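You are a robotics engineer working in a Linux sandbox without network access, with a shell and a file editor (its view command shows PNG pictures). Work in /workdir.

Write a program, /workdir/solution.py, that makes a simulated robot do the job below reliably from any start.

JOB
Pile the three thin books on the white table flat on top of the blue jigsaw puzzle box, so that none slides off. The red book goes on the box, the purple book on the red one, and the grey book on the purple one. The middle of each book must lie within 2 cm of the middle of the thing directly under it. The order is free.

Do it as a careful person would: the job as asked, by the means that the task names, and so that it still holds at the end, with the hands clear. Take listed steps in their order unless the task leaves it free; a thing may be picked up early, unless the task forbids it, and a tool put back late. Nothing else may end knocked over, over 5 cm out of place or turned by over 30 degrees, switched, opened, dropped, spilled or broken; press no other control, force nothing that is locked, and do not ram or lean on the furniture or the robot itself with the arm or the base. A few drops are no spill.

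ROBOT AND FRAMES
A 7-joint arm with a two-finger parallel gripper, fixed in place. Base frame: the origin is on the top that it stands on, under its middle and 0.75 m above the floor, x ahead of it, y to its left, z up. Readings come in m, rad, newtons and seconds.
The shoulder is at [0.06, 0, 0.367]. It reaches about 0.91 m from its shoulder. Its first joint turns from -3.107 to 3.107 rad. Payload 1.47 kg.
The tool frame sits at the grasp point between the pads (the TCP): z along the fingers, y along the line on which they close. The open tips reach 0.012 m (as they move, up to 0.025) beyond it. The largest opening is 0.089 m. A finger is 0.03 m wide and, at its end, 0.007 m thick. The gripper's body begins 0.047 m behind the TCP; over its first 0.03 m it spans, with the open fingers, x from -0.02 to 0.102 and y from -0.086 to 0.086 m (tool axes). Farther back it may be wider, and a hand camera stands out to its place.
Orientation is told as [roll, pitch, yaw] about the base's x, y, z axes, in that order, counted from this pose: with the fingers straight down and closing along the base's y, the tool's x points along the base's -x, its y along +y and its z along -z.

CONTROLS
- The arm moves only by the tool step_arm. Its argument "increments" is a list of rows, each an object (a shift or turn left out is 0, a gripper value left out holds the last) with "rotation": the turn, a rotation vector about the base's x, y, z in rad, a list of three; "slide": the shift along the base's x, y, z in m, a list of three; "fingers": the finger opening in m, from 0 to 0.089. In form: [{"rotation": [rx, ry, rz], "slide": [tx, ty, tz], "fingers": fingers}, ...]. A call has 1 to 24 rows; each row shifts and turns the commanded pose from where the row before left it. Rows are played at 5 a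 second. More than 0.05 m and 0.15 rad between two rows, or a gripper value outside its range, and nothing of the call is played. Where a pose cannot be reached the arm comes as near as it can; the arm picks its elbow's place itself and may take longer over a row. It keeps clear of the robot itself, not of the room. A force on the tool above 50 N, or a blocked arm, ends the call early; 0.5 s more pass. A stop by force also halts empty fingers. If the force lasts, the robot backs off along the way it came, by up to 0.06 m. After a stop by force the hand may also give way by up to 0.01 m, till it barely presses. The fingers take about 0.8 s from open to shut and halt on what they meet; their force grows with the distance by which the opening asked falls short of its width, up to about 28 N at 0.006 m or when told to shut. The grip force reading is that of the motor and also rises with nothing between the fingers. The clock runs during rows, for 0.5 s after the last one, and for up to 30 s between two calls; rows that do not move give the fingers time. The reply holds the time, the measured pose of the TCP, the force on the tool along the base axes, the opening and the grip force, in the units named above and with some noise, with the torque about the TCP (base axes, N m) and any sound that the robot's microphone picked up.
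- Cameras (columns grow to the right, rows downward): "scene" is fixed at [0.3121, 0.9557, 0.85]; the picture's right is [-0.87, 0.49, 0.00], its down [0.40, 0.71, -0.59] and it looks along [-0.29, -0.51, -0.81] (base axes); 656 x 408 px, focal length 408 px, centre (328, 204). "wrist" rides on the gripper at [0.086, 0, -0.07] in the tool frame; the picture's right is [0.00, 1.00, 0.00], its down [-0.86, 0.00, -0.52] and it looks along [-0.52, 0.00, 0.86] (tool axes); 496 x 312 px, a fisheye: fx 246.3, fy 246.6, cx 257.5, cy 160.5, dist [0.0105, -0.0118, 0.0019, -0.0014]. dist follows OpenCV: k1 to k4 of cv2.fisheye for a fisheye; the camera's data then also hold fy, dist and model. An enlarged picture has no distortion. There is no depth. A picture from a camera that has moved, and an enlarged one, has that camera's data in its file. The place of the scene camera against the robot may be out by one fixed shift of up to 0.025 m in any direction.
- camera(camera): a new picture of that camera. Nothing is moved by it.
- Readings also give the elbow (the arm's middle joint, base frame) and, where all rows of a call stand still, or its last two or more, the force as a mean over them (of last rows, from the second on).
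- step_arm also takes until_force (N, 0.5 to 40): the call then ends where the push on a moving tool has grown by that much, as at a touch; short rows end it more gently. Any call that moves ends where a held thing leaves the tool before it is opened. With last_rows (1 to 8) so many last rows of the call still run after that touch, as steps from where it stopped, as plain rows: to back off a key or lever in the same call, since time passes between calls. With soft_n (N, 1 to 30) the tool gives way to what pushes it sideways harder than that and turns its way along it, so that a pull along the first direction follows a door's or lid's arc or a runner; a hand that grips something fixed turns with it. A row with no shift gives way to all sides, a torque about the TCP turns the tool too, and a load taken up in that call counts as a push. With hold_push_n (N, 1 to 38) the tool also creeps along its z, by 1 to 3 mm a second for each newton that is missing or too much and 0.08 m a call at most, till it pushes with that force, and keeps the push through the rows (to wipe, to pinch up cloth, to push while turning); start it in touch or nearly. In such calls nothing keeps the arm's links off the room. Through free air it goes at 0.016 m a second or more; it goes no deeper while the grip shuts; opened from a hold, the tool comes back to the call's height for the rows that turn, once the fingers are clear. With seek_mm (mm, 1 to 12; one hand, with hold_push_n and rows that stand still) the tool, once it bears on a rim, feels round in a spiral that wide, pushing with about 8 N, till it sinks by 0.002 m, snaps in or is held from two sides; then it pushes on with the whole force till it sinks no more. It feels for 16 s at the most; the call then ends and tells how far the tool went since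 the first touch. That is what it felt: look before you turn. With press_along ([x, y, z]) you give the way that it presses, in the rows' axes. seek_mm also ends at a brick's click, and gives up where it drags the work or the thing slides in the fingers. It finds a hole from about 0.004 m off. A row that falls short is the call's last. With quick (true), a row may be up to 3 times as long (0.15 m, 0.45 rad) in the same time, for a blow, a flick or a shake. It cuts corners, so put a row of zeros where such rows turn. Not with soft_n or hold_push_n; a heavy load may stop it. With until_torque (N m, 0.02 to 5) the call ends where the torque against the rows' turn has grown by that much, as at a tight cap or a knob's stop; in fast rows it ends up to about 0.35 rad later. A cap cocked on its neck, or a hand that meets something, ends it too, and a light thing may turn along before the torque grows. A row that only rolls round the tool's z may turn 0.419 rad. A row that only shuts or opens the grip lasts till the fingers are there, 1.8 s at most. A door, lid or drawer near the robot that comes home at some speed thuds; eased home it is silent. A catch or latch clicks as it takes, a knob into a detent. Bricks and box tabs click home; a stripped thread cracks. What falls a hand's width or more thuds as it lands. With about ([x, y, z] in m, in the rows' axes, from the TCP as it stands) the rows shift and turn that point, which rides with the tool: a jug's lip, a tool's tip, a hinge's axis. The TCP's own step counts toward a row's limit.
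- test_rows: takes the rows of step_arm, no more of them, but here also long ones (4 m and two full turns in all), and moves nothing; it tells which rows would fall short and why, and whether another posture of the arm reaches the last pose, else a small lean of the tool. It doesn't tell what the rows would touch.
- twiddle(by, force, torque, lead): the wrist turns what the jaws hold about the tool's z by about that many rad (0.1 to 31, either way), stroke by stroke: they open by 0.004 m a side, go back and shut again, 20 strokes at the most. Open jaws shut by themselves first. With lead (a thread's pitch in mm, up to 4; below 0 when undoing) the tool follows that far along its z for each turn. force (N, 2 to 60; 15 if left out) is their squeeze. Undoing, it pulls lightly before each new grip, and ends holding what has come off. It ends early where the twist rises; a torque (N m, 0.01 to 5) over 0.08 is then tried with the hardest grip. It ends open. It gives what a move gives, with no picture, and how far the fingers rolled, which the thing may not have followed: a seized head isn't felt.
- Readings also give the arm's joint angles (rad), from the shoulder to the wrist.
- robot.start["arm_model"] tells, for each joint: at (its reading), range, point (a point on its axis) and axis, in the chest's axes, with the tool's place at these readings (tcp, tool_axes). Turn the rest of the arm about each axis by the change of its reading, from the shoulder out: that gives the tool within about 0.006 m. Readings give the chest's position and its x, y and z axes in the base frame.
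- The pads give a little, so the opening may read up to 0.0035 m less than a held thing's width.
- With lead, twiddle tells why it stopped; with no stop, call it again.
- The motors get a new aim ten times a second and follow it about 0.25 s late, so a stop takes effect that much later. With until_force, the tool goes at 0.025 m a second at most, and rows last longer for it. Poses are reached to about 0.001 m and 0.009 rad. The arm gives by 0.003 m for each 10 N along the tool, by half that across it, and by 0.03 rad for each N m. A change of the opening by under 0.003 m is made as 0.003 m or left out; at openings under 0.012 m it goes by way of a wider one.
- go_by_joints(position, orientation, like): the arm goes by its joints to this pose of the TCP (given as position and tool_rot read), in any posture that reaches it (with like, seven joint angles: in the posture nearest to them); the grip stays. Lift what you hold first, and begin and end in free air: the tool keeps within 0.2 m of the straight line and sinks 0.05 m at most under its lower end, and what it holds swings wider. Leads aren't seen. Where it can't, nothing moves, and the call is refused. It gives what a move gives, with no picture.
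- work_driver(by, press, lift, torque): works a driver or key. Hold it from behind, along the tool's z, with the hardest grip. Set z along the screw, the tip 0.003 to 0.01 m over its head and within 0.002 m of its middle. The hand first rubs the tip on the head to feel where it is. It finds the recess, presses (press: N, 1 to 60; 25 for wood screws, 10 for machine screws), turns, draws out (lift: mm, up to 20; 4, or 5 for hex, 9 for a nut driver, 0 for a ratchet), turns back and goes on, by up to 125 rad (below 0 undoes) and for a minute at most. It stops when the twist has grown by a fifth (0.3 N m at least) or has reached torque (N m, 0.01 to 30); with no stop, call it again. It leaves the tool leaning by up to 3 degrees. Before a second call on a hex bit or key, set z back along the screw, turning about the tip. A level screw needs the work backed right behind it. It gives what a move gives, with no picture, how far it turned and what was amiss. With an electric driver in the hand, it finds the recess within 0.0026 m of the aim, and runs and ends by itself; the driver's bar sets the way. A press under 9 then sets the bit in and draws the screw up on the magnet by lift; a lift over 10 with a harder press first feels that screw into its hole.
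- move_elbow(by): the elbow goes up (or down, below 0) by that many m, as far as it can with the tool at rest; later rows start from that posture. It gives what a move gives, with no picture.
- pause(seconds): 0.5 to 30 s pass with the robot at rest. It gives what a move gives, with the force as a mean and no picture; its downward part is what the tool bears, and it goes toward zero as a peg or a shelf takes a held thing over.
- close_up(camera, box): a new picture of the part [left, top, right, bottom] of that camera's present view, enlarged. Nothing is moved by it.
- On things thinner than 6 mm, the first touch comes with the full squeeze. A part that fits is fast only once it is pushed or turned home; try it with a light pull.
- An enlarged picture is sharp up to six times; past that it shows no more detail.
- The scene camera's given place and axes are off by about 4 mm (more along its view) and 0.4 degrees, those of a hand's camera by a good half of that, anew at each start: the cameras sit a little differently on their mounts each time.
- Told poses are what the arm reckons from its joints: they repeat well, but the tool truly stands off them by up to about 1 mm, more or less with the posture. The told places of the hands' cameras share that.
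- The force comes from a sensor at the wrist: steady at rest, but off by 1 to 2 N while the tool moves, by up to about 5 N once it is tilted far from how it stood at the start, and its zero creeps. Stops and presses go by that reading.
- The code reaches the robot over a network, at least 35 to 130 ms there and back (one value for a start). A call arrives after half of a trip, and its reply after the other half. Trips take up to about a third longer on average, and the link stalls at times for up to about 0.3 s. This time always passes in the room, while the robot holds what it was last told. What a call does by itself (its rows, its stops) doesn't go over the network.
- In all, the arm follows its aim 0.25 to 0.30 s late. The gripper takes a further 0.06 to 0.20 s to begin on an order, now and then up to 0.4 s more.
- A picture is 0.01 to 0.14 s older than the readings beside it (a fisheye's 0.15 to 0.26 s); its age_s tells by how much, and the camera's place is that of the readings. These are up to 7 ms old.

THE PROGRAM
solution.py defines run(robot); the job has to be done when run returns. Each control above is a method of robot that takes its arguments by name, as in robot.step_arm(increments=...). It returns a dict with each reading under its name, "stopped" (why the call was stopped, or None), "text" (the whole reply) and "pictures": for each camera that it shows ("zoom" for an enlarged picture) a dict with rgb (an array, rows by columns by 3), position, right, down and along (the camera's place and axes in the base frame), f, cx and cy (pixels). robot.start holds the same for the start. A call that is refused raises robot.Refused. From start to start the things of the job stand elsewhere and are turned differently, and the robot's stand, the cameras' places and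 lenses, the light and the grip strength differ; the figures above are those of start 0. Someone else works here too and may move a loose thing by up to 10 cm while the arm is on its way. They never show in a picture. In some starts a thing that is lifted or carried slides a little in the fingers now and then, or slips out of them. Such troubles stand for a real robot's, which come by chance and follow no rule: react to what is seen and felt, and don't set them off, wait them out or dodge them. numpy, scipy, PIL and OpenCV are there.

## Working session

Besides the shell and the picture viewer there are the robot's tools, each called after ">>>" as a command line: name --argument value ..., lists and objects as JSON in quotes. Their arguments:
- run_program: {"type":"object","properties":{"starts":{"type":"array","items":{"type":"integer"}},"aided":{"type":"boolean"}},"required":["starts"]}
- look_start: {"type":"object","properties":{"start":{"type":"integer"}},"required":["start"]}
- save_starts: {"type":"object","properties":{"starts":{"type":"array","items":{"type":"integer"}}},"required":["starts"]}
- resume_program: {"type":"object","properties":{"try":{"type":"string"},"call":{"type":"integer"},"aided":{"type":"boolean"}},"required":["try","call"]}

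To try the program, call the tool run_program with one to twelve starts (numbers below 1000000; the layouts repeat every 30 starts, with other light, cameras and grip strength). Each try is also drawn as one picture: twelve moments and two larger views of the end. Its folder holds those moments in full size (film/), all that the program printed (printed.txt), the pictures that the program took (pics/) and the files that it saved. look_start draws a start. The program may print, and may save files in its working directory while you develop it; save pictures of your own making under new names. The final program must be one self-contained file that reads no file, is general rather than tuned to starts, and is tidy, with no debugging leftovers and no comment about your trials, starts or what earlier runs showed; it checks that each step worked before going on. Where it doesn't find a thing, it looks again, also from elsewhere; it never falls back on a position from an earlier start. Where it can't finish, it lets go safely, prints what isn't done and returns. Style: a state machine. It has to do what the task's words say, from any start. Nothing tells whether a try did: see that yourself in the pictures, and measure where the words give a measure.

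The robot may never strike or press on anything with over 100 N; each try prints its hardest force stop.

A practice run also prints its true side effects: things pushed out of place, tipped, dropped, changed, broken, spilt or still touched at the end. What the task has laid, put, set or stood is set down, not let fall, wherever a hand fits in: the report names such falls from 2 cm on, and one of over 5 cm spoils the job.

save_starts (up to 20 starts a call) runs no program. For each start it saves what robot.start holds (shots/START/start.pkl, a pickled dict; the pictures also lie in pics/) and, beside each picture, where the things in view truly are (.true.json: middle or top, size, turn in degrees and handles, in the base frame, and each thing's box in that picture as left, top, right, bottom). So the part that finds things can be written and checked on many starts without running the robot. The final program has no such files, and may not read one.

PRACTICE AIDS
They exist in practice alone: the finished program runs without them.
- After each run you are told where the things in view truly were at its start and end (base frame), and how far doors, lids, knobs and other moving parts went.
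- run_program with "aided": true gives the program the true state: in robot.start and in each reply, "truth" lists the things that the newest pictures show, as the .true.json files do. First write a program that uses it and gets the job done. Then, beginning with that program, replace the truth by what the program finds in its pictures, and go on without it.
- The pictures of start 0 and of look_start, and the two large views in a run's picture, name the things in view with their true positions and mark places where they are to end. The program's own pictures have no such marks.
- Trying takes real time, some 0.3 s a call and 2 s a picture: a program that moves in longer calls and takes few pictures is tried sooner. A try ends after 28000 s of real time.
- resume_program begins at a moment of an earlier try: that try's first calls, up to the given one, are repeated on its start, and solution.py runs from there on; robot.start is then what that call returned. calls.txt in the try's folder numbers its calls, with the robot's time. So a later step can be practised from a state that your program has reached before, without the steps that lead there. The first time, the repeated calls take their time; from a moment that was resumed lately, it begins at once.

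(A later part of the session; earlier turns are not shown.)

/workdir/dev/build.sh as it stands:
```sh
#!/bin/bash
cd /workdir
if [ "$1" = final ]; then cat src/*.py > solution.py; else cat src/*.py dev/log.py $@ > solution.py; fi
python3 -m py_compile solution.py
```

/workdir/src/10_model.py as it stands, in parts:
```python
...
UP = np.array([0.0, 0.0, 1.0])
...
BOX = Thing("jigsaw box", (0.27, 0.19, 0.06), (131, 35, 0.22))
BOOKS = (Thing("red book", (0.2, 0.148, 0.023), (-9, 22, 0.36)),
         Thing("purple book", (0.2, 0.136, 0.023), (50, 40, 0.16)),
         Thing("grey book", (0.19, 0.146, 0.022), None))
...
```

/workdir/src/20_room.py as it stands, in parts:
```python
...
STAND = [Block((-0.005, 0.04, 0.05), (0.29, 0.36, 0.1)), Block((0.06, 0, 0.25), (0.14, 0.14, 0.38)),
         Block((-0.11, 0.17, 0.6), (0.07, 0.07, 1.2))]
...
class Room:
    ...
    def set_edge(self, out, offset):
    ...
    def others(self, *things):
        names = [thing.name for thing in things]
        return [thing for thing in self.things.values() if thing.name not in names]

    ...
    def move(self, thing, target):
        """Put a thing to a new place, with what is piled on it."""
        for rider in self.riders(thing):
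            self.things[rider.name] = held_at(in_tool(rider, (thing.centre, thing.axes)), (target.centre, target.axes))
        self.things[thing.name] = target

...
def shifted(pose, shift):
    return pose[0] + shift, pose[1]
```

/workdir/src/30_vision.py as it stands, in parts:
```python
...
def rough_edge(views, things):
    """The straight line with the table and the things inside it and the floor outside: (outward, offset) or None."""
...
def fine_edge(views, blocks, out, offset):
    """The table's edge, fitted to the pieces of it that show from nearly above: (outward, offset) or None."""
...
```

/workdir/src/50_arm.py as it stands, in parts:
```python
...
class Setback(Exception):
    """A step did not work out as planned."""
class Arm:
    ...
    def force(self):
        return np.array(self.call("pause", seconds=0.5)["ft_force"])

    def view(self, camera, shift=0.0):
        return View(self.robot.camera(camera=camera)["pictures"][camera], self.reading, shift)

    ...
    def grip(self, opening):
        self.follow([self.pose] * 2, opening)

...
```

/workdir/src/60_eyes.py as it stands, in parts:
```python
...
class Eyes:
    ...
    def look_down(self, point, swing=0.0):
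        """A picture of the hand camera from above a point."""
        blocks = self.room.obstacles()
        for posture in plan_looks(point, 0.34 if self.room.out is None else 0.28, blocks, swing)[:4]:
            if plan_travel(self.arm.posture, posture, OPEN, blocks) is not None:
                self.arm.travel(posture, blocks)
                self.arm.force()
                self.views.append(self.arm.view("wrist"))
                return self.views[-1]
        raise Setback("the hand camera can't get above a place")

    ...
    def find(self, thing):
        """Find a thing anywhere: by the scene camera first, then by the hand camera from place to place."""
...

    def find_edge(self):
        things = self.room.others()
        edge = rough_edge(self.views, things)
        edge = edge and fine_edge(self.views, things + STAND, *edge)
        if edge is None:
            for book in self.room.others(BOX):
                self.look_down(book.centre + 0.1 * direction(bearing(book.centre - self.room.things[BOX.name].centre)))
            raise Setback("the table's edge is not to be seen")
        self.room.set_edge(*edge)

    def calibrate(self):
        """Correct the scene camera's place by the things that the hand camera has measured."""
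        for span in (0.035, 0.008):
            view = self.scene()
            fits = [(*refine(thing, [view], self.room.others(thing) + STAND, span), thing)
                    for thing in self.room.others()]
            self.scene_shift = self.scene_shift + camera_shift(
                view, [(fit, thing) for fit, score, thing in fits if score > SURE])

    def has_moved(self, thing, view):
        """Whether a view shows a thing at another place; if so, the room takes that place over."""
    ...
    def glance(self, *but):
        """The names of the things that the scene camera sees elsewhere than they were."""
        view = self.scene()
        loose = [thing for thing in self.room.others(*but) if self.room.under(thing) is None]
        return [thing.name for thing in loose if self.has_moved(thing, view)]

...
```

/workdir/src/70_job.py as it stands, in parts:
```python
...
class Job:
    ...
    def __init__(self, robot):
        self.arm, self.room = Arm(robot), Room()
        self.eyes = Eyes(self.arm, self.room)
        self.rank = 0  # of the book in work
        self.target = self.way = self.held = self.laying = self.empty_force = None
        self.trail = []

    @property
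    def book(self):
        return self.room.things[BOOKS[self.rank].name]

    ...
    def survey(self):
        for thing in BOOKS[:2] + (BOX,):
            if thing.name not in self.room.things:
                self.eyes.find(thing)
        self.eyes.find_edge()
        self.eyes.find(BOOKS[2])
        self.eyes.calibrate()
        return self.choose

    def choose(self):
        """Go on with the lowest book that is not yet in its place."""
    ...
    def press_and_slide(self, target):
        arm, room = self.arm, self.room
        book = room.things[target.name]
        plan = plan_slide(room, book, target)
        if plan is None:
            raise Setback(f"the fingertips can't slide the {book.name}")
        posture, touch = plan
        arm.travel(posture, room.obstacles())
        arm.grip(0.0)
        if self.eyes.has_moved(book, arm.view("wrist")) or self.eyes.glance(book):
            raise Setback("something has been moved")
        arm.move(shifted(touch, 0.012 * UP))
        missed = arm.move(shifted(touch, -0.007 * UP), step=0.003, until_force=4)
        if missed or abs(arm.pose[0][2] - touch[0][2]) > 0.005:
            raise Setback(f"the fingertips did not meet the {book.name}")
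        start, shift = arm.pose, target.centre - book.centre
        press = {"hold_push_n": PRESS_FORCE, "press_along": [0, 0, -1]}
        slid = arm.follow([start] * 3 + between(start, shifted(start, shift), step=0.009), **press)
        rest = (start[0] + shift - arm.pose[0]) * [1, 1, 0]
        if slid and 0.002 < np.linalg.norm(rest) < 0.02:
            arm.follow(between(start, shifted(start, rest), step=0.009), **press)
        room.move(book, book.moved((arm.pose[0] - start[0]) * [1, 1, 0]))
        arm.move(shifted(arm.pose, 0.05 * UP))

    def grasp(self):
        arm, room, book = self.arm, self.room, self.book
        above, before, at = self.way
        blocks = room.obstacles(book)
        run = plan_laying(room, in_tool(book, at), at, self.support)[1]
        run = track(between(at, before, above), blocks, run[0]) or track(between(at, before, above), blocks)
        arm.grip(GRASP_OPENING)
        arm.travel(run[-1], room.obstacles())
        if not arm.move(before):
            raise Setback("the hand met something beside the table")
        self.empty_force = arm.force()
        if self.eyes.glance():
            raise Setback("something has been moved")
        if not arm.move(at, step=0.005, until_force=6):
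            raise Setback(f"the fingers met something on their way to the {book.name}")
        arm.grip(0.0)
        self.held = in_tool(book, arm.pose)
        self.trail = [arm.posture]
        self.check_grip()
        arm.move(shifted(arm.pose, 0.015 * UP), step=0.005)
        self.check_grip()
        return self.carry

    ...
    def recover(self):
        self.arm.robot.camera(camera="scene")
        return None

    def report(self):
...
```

View /workdir/dev/a.png

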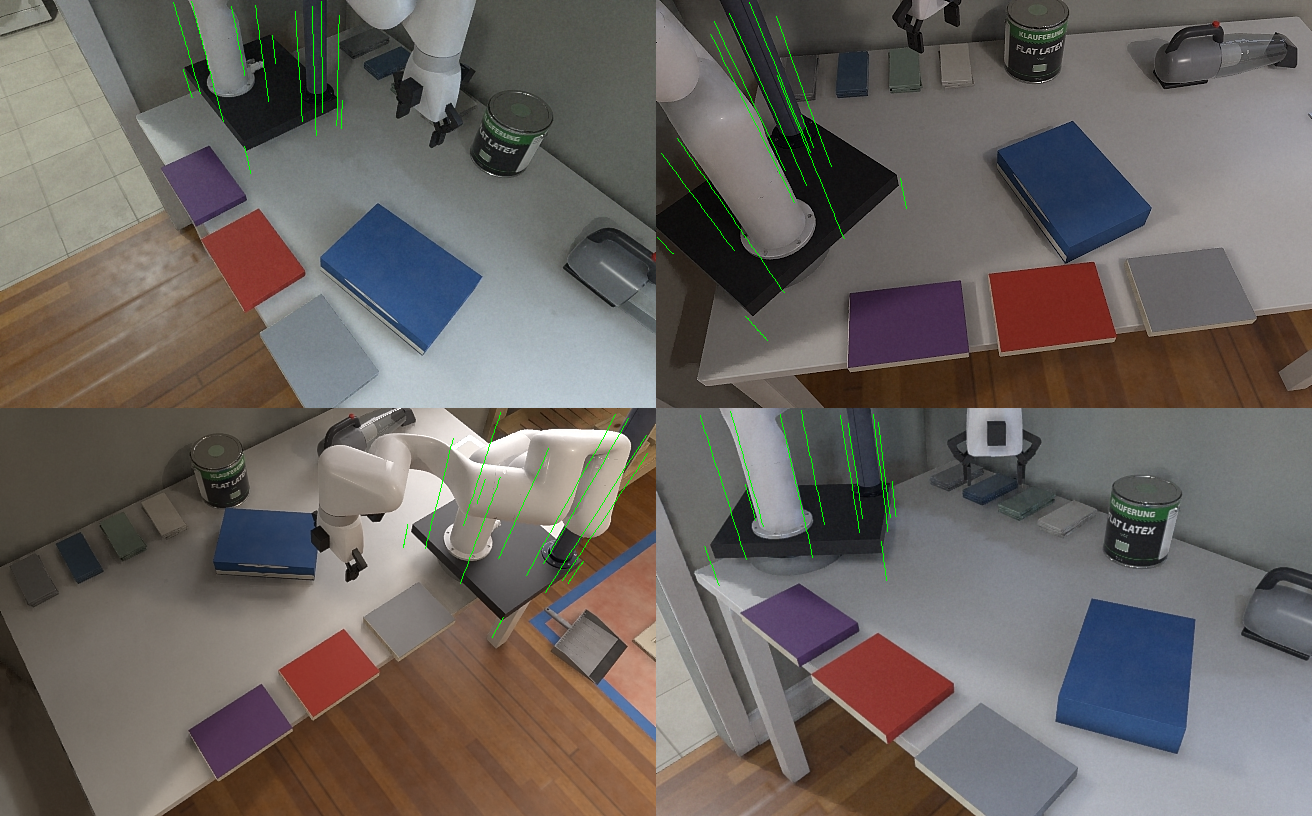

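```bash
cd /workdir; python3 - <<'EOF'
s=open('src/60_eyes.py').read()
i=s.index('    def find_edge');j=s.index('    def calibrate')
s=s[:i]+'''    def find_edge(self):
        edge = rough_edge(self.views, self.room.others())
        if edge is None:
            self.look_beside_books()
            raise Setback("the table's edge is not to be seen")
        self.room.set_edge(*edge)

    def measure_edge(self):
        edge = fine_edge(self.views, self.room.others() + STAND, self.room.out, self.room.offset)
        if edge is None:
            self.look_beside_books()
            raise Setback("too little of the table's edge is to be seen")
        self.room.set_edge(*edge)

    def look_beside_books(self):
        for a, b in itertools.combinations(self.room.others(BOX), 2):
            self.look_down((a.centre + b.centre) / 2)

'''+s[j:]
open('src/60_eyes.py','w').write(s)
s=open('src/70_job.py').read()
s=s.replace('''        self.eyes.find(BOOKS[2])
        self.eyes.calibrate()
''','''        self.eyes.find(BOOKS[2])
        self.eyes.measure_edge()
        self.eyes.calibrate()
        self.surveyed = True
''')
s=s.replace('''        self.trail = []
''','''        self.trail, self.way_out = [], []
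        self.surveyed = False
''')
s=s.replace('''        if self.eyes.has_moved(book, arm.view("wrist")) or self.eyes.glance(book):
            raise Setback("something has been moved")
        arm.move(shifted(touch, 0.012 * UP))
        missed = arm.move(shifted(touch, -0.007 * UP), step=0.003, until_force=4)
        if missed or abs(arm.pose[0][2] - touch[0][2]) > 0.005:
            raise Setback(f"the fingertips did not meet the {book.name}")
''','''        self.way_out = [shifted(touch, 0.05 * UP)]
        missed = arm.move(shifted(touch, -0.007 * UP), step=0.004, until_force=4)
        if missed or abs(arm.pose[0][2] - touch[0][2]) > 0.005:
            raise Setback(f"the fingertips did not meet the {book.name}")
        if self.eyes.has_moved(book, arm.view("wrist")) or self.eyes.glance():
            raise Setback("something has been moved")
''')
s=s.replace('''        arm.move(shifted(arm.pose, 0.05 * UP))

''','''        self.way_out = [shifted(arm.pose, 0.05 * UP)]
        self.withdraw()

    def withdraw(self):
        way_out, self.way_out = self.way_out, []
        for pose in way_out:
            self.arm.move(pose, step=0.015)

''')
s=s.replace('''        if not arm.move(before):
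            raise Setback("the hand met something beside the table")
        self.empty_force = arm.force()
        if self.eyes.glance():
            raise Setback("something has been moved")
        if not arm.move(at, step=0.005, until_force=6):
            raise Setback(f"the fingers met something on their way to the {book.name}")
        arm.grip(0.0)
''','''        self.way_out = [above]
        if not arm.move(before):
            raise Setback("the hand met something beside the table")
        self.empty_force = arm.force()
        self.way_out = [before, above]
        if not arm.move(at, step=0.005, until_force=6):
            raise Setback(f"the fingers met something on their way to the {book.name}")
        if self.eyes.glance():
            raise Setback("something has been moved")
        arm.grip(0.0)
''')
s=s.replace('''        arm.force()
        arm.move(laying.away, step=0.008)
        arm.move(laying.clear)
''','''        arm.force()
        self.way_out = [laying.away, laying.clear]
        self.withdraw()
''')
s=s.replace('''        self.arm.robot.camera(camera="scene")
        return None
''','''        if self.held is not None:
            self.arm.view("scene"), self.arm.view("wrist")
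            return None
        self.withdraw()
        return self.choose if self.surveyed else self.survey
''')
open('src/70_job.py','w').write(s)
EOF
dev/build.sh
```

```text
(no output)
```

>>> run_program --starts '[7,0,11]' --aided true

```text
start 7: the program ran to its end; ended at 315 s after 194 calls; force stops 0; side effects: none; picture: runs/010_start7/film.png
truly, at the start (base frame, m): book mountain roads middle [0.467, 0.241, 0.012], turned 135.0 degrees; box of jigsaw puzzle middle [0.232, 0.318, 0.03], turned -117.0 degrees; book garden stories middle [0.29, 0.064, 0.012], turned 135.0 degrees; book desert cooking middle [0.647, 0.421, 0.011], turned 135.0 degrees
truly, at the end (base frame, m): book mountain roads middle [0.233, 0.317, 0.071], turned -89.0 degrees; box of jigsaw puzzle middle [0.232, 0.318, 0.03], turned -117.0 degrees; book garden stories middle [0.232, 0.319, 0.094], turned -106.0 degrees; book desert cooking middle [0.234, 0.317, 0.117], turned -106.0 degrees
ig span 0.025 -> [0.27  0.302 0.03 ] 63.6 score 0.47 moved 17
        refine jig span 0.025 -> [0.252 0.356 0.03 ] -26.3 score 0.31 moved 13
    308.6 step_arm {'hold_push_n': 10.0, 'n': 8} p[0.2365, 0.3298, 0.1543] r[0.002, 0.178, -2.653] F[3.1, -2.6, 9.8] M[-0.24, 0.05, -0.02] w0.0000 g22 q[1.4, -0.03, -0.31, 2.71, -0.34, 0.33, 0.91] 
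    310.3 step_arm {'n': 4} p[0.2346, 0.3293, 0.1995] r[0.001, 0.178, -2.649] F[0.2, 0.6, 0.0] M[-0.09, 0.02, -0.03] w0.0000 g21 q[1.39, -0.18, -0.29, 2.69, -0.32, 0.51, 0.88] 
    314.1 go_by_joints {'dq': 0.01} p[0.2629, 0.2715, 0.312] r[-0.002, 0.37, -1.028] F[0.0, 0.6, -0.5] M[-0.05, 0.02, -0.01] w0.0000 g22 q[0.65, -0.49, 0.06, 2.59, 0.46, 1.03, -1.65] 
    315.2 pause {} p[0.2629, 0.2714, 0.3117] r[-0.004, 0.37, -1.029] F[0.0, 0.5, -0.5] M[-0.04, 0.02, -0.02] w0.0000 g21 q[0.65, -0.49, 0.06, 2.59, 0.46, 1.03, -1.65] 
      picture 51 wrist [('red', [0.233, 0.317, 0.071], 90), ('jig', [0.232, 0.318, 0.03], 0), ('pur', [0.232, 0.319, 0.094], 90), ('gre', [0.234, 0.317, 0.117], 90)]
        refine gre span 0.025 -> [0.239 0.317 0.117] 35.3 score 0.43 moved 5
        refine gre span 0.025 -> [0.237 0.318 0.117] 31.8 score 0.75 moved 3
        refine gre span 0.025 -> [0.266 0.31  0.117] 120.6 score 0.46 moved 2
        refine gre span 0.025 -> [0.226 0.167 0.117] 84.3 score 0.11 moved 29
        refine gre span 0.025 -> [0.257 0.283 0.117] 29.8 score 0.29 moved 25
        refine gre span 0.025 -> [0.251 0.235 0.117] 0.2 score 0.06 moved 28
        refine jig span 0.006 -> [0.235 0.319 0.03 ] 63.1 score 0.27 moved 3
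        refine jig span 0.010 -> [0.235 0.319 0.03 ] 63.1 score 0.27 moved 3
        refine red span 0.006 -> [0.234 0.319 0.072] 60.9 score 0.00 moved 0
        refine red span 0.010 -> [0.234 0.319 0.072] 60.9 score 0.00 moved 0
        refine pur span 0.006 -> [0.234 0.323 0.094] 48.1 score 0.00 moved 5
        refine pur span 0.010 -> [0.234 0.323 0.094] 48.1 score 0.00 moved 5
  END centre cpu 1.5 red[0.234 0.319 0.072] 61 err[1 2 1] pur[0.233 0.319 0.094] 50 err[1 0 0] jig[0.232 0.318 0.03 ] 63 err[0 0 0] gre[0.237 0.318 0.117] 32 err[3 1 0]
STATE choose 2
  END choose cpu 0.0 red[0.234 0.319 0.072] 61 err[1 2 1] pur[0.233 0.319 0.094] 50 err[1 0 0] jig[0.232 0.318 0.03 ] 63 err[0 0 0] gre[0.237 0.318 0.117] 32 err[3 1 0]
STATE inspect 2
  END inspect cpu 0.0 red[0.234 0.319 0.072] 61 err[1 2 1] pur[0.233 0.319 0.094] 50 err[1 0 0] jig[0.232 0.318 0.03 ] 63 err[0 0 0] gre[0.237 0.318 0.117] 32 err[3 1 0]

start 0: the program ran to its end; ended at 391 s after 252 calls; force stops 0; side effects: none; picture: runs/010_start0/film.png
truly, at the start (base frame, m): book mountain roads middle [0.26, 0.45, 0.012], turned 180.0 degrees; box of jigsaw puzzle middle [-0.018, 0.686, 0.03], turned -172.0 degrees; book garden stories middle [0.26, 0.2, 0.012], turned 180.0 degrees; book desert cooking middle [0.26, 0.705, 0.011], turned -180.0 degrees
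truly, at the end (base frame, m): book mountain roads middle [-0.014, 0.685, 0.071], turned 116.0 degrees; box of jigsaw puzzle middle [-0.018, 0.686, 0.03], turned -172.0 degrees; book garden stories middle [-0.014, 0.682, 0.094], turned -119.0 degrees; book desert cooking middle [-0.012, 0.682, 0.117], turned -119.0 degrees; lid middle [-0.42, 0.55, 0.159], turned 90.0 degrees
truly, parts that move: hand vacuum power button slides from 0 (shut) to 2 (open) mm: -0 at the start, -0 to -0 on the way, -0 at the end
-0.004  0.623  0.117] -126.9 score 0.07 moved 10
      picture 66 scene [('red', [-0.014, 0.685, 0.071], 90), ('jig', [-0.018, 0.686, 0.03], 0), ('pur', [-0.014, 0.682, 0.094], 90), ('gre', [0.022, 0.66, 0.117], 90)]
        refine jig span 0.006 -> [-0.019  0.692  0.03 ] 7.7 score 0.51 moved 6
        refine jig span 0.025 -> [-0.02   0.692  0.03 ] 7.8 score 0.52 moved 13
    385.7 step_arm {'hold_push_n': 10.0, 'n': 8} p[-0.02, 0.6989, 0.1529] r[-0.001, 0.183, -1.49] F[-0.5, -0.6, 9.6] M[-0.17, -0.04, -0.01] w0.0000 g22 q[1.44, 0.92, 0.36, 1.29, -0.39, 0.82, 0.24] 
    387.1 step_arm {'n': 4} p[-0.0199, 0.6966, 0.1946] r[0.005, 0.176, -1.49] F[-0.7, 0.1, 0.2] M[-0.05, -0.09, -0.02] w0.0000 g21 q[1.44, 0.85, 0.38, 1.28, -0.38, 0.9, 0.23] 
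    389.5 go_by_joints {'dq': 0.01} p[-0.0061, 0.628, 0.3115] r[0.002, 0.367, -1.464] F[0.0, 0.1, 0.4] M[-0.05, 0.01, 0.01] w0.0000 g22 q[1.08, 0.39, 0.67, 1.8, -0.38, 0.69, 0.24] 
    390.6 pause {} p[-0.0061, 0.628, 0.3115] r[0.002, 0.367, -1.464] F[0.2, 0.2, 0.2] M[-0.05, 0.04, 0.01] w0.0000 g22 q[1.08, 0.39, 0.67, 1.8, -0.37, 0.69, 0.24] 
      picture 67 wrist [('red', [-0.014, 0.685, 0.071], 90), ('jig', [-0.018, 0.686, 0.03], 0), ('pur', [-0.014, 0.682, 0.094], 90), ('gre', [-0.012, 0.682, 0.117], 90)]
        refine gre span 0.025 -> [-0.012  0.682  0.117] -131.0 score 0.86 moved 0
        refine jig span 0.006 -> [-0.018  0.687  0.03 ] 7.7 score 0.63 moved 1
        refine jig span 0.025 -> [-0.018  0.687  0.03 ] 7.7 score 0.63 moved 5
        refine jig span 0.010 -> [-0.018  0.687  0.03 ] 7.8 score 0.62 moved 1
        refine red span 0.006 -> [-0.014  0.684  0.072] 82.0 score 0.06 moved 1
        refine red span 0.010 -> [-0.014  0.684  0.072] 81.6 score 0.05 moved 1
        refine pur span 0.006 -> [-0.012  0.681  0.094] 54.2 score 0.00 moved 0
        refine pur span 0.010 -> [-0.012  0.681  0.094] 54.2 score 0.00 moved 0
  END centre cpu 1.1 red[-0.013  0.684  0.072] 82 err[ 1 -1  1] pur[-0.012  0.681  0.094] 54 err[ 2 -1  0] jig[-0.018  0.687  0.03 ] 8 err[0 1 0] gre[-0.012  0.682  0.117] -131 err[0 0 0]
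STATE choose 2
  END choose cpu 0.0 red[-0.013  0.684  0.072] 82 err[ 1 -1  1] pur[-0.012  0.681  0.094] 54 err[ 2 -1  0] jig[-0.018  0.687  0.03 ] 8 err[0 1 0] gre[-0.012  0.682  0.117] -131 err[0 0 0]
STATE inspect 2
  END inspect cpu 0.0 red[-0.013  0.684  0.072] 82 err[ 1 -1  1] pur[-0.012  0.681  0.094] 54 err[ 2 -1  0] jig[-0.018  0.687  0.03 ] 8 err[0 1 0] gre[-0.012  0.682  0.117] -131 err[0 0 0]

start 11: the program ran to its end; ended at 292 s after 204 calls; force stops 0; side effects: none; picture: runs/010_start11/film.png
truly, at the start (base frame, m): book mountain roads middle [0.55, 0.06, 0.012], turned -90.0 degrees; box of jigsaw puzzle middle [0.461, -0.35, 0.03], turned -40.0 degrees; book garden stories middle [0.8, 0.06, 0.012], turned -90.0 degrees; book desert cooking middle [0.295, 0.06, 0.011], turned -90.0 degrees
truly, at the end (base frame, m): book mountain roads middle [0.464, -0.35, 0.071], turned 44.0 degrees; box of jigsaw puzzle middle [0.461, -0.351, 0.03], turned -40.0 degrees; book garden stories middle [0.461, -0.353, 0.094], turned 7.0 degrees; book desert cooking middle [0.459, -0.354, 0.117], turned 7.0 degrees; lid middle [0.45, -0.62, 0.159], turned 180.0 degrees; paint can middle [0.45, -0.62, 0.079], turned 180.0 degrees; hand vacuum power button middle [0.049, -0.523, 0.152], slid to -0.0 (shut 0.0, open 0.002)
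truly, parts that move: hand vacuum power button slides from 0 (shut) to 2 (open) mm: -0 at the start, -0 to -0 on the way, -0 at the end
g span 0.006 -> [ 0.46  -0.354  0.03 ] -40.2 score 0.57 moved 4
        refine jig span 0.025 -> [ 0.461 -0.354  0.03 ] -40.4 score 0.58 moved 26
        refine jig span 0.025 -> [ 0.403 -0.357  0.03 ] -129.2 score 0.30 moved 25
    286.5 step_arm {'hold_push_n': 10.0, 'n': 6} p[0.4721, -0.3598, 0.1543] r[-0.006, 0.181, 2.449] F[3.2, 3.0, 10.1] M[0.11, 0.06, -0.05] w0.0000 g22 q[-0.69, 0.41, -0.03, 2.11, 0.05, 0.44, -0.07] 
    287.3 step_arm {'hold_push_n': 10.0, 'n': 1} p[0.4659, -0.3635, 0.1542] r[-0.001, 0.181, 2.447] F[0.3, 1.0, 10.4] M[0.08, 0.13, 0.03] w0.0000 g22 q[-0.69, 0.4, -0.04, 2.12, 0.05, 0.44, -0.08] 
    289.5 step_arm {'n': 4} p[0.4631, -0.3623, 0.1968] r[-0.002, 0.178, 2.438] F[0.1, 0.3, 0.3] M[-0.03, 0.04, 0.0] w0.0000 g22 q[-0.68, 0.3, -0.05, 2.11, 0.04, 0.55, -0.06] 
    291.0 go_by_joints {'dq': 0.07} p[0.4166, -0.3196, 0.3113] r[0.002, 0.367, 2.412] F[0.3, 0.1, 0.4] M[0.0, 0.09, -0.01] w0.0000 g22 q[-0.66, -0.17, -0.07, 2.41, -0.02, 0.54, 0.02] 
    292.1 pause {} p[0.4165, -0.3196, 0.3112] r[0.002, 0.365, 2.412] F[0.2, 0.0, 0.1] M[-0.01, 0.06, 0.0] w0.0000 g22 q[-0.66, -0.17, -0.07, 2.4, -0.02, 0.54, 0.02] 
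      picture 49 wrist [('red', [0.464, -0.35, 0.071], 90), ('jig', [0.461, -0.351, 0.03], 0), ('pur', [0.461, -0.353, 0.094], 90), ('gre', [0.459, -0.354, 0.117], 90)]
        refine gre span 0.025 -> [ 0.457 -0.356  0.117] -39.7 score 0.93 moved 0
        refine jig span 0.006 -> [ 0.457 -0.352  0.03 ] -39.9 score 0.00 moved 4
        refine jig span 0.010 -> [ 0.457 -0.352  0.03 ] -40.0 score 0.00 moved 4
        refine red span 0.006 -> [ 0.462 -0.351  0.072] -44.1 score 0.00 moved 0
        refine red span 0.010 -> [ 0.462 -0.351  0.072] -44.1 score 0.00 moved 0
        refine pur span 0.006 -> [ 0.459 -0.354  0.094] -42.0 score 0.00 moved 0
        refine pur span 0.010 -> [ 0.459 -0.354  0.094] -42.0 score 0.00 moved 0
  END centre cpu 1.3 red[ 0.462 -0.351  0.072] -44 err[-2 -1  1] pur[ 0.459 -0.354  0.094] -42 err[-2 -1  0] jig[ 0.46 -0.35  0.03] -40 err[-1  1  0] gre[ 0.457 -0.356  0.117] -40 err[-2 -2  0]
STATE choose 2
  END choose cpu 0.0 red[ 0.462 -0.351  0.072] -44 err[-2 -1  1] pur[ 0.459 -0.354  0.094] -42 err[-2 -1  0] jig[ 0.46 -0.35  0.03] -40 err[-1  1  0] gre[ 0.457 -0.356  0.117] -40 err[-2 -2  0]
STATE inspect 2
  END inspect cpu 0.0 red[ 0.462 -0.351  0.072] -44 err[-2 -1  1] pur[ 0.459 -0.354  0.094] -42 err[-2 -1  0] jig[ 0.46 -0.35  0.03] -40 err[-1  1  0] gre[ 0.457 -0.356  0.117] -40 err[-2 -2  0]
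```

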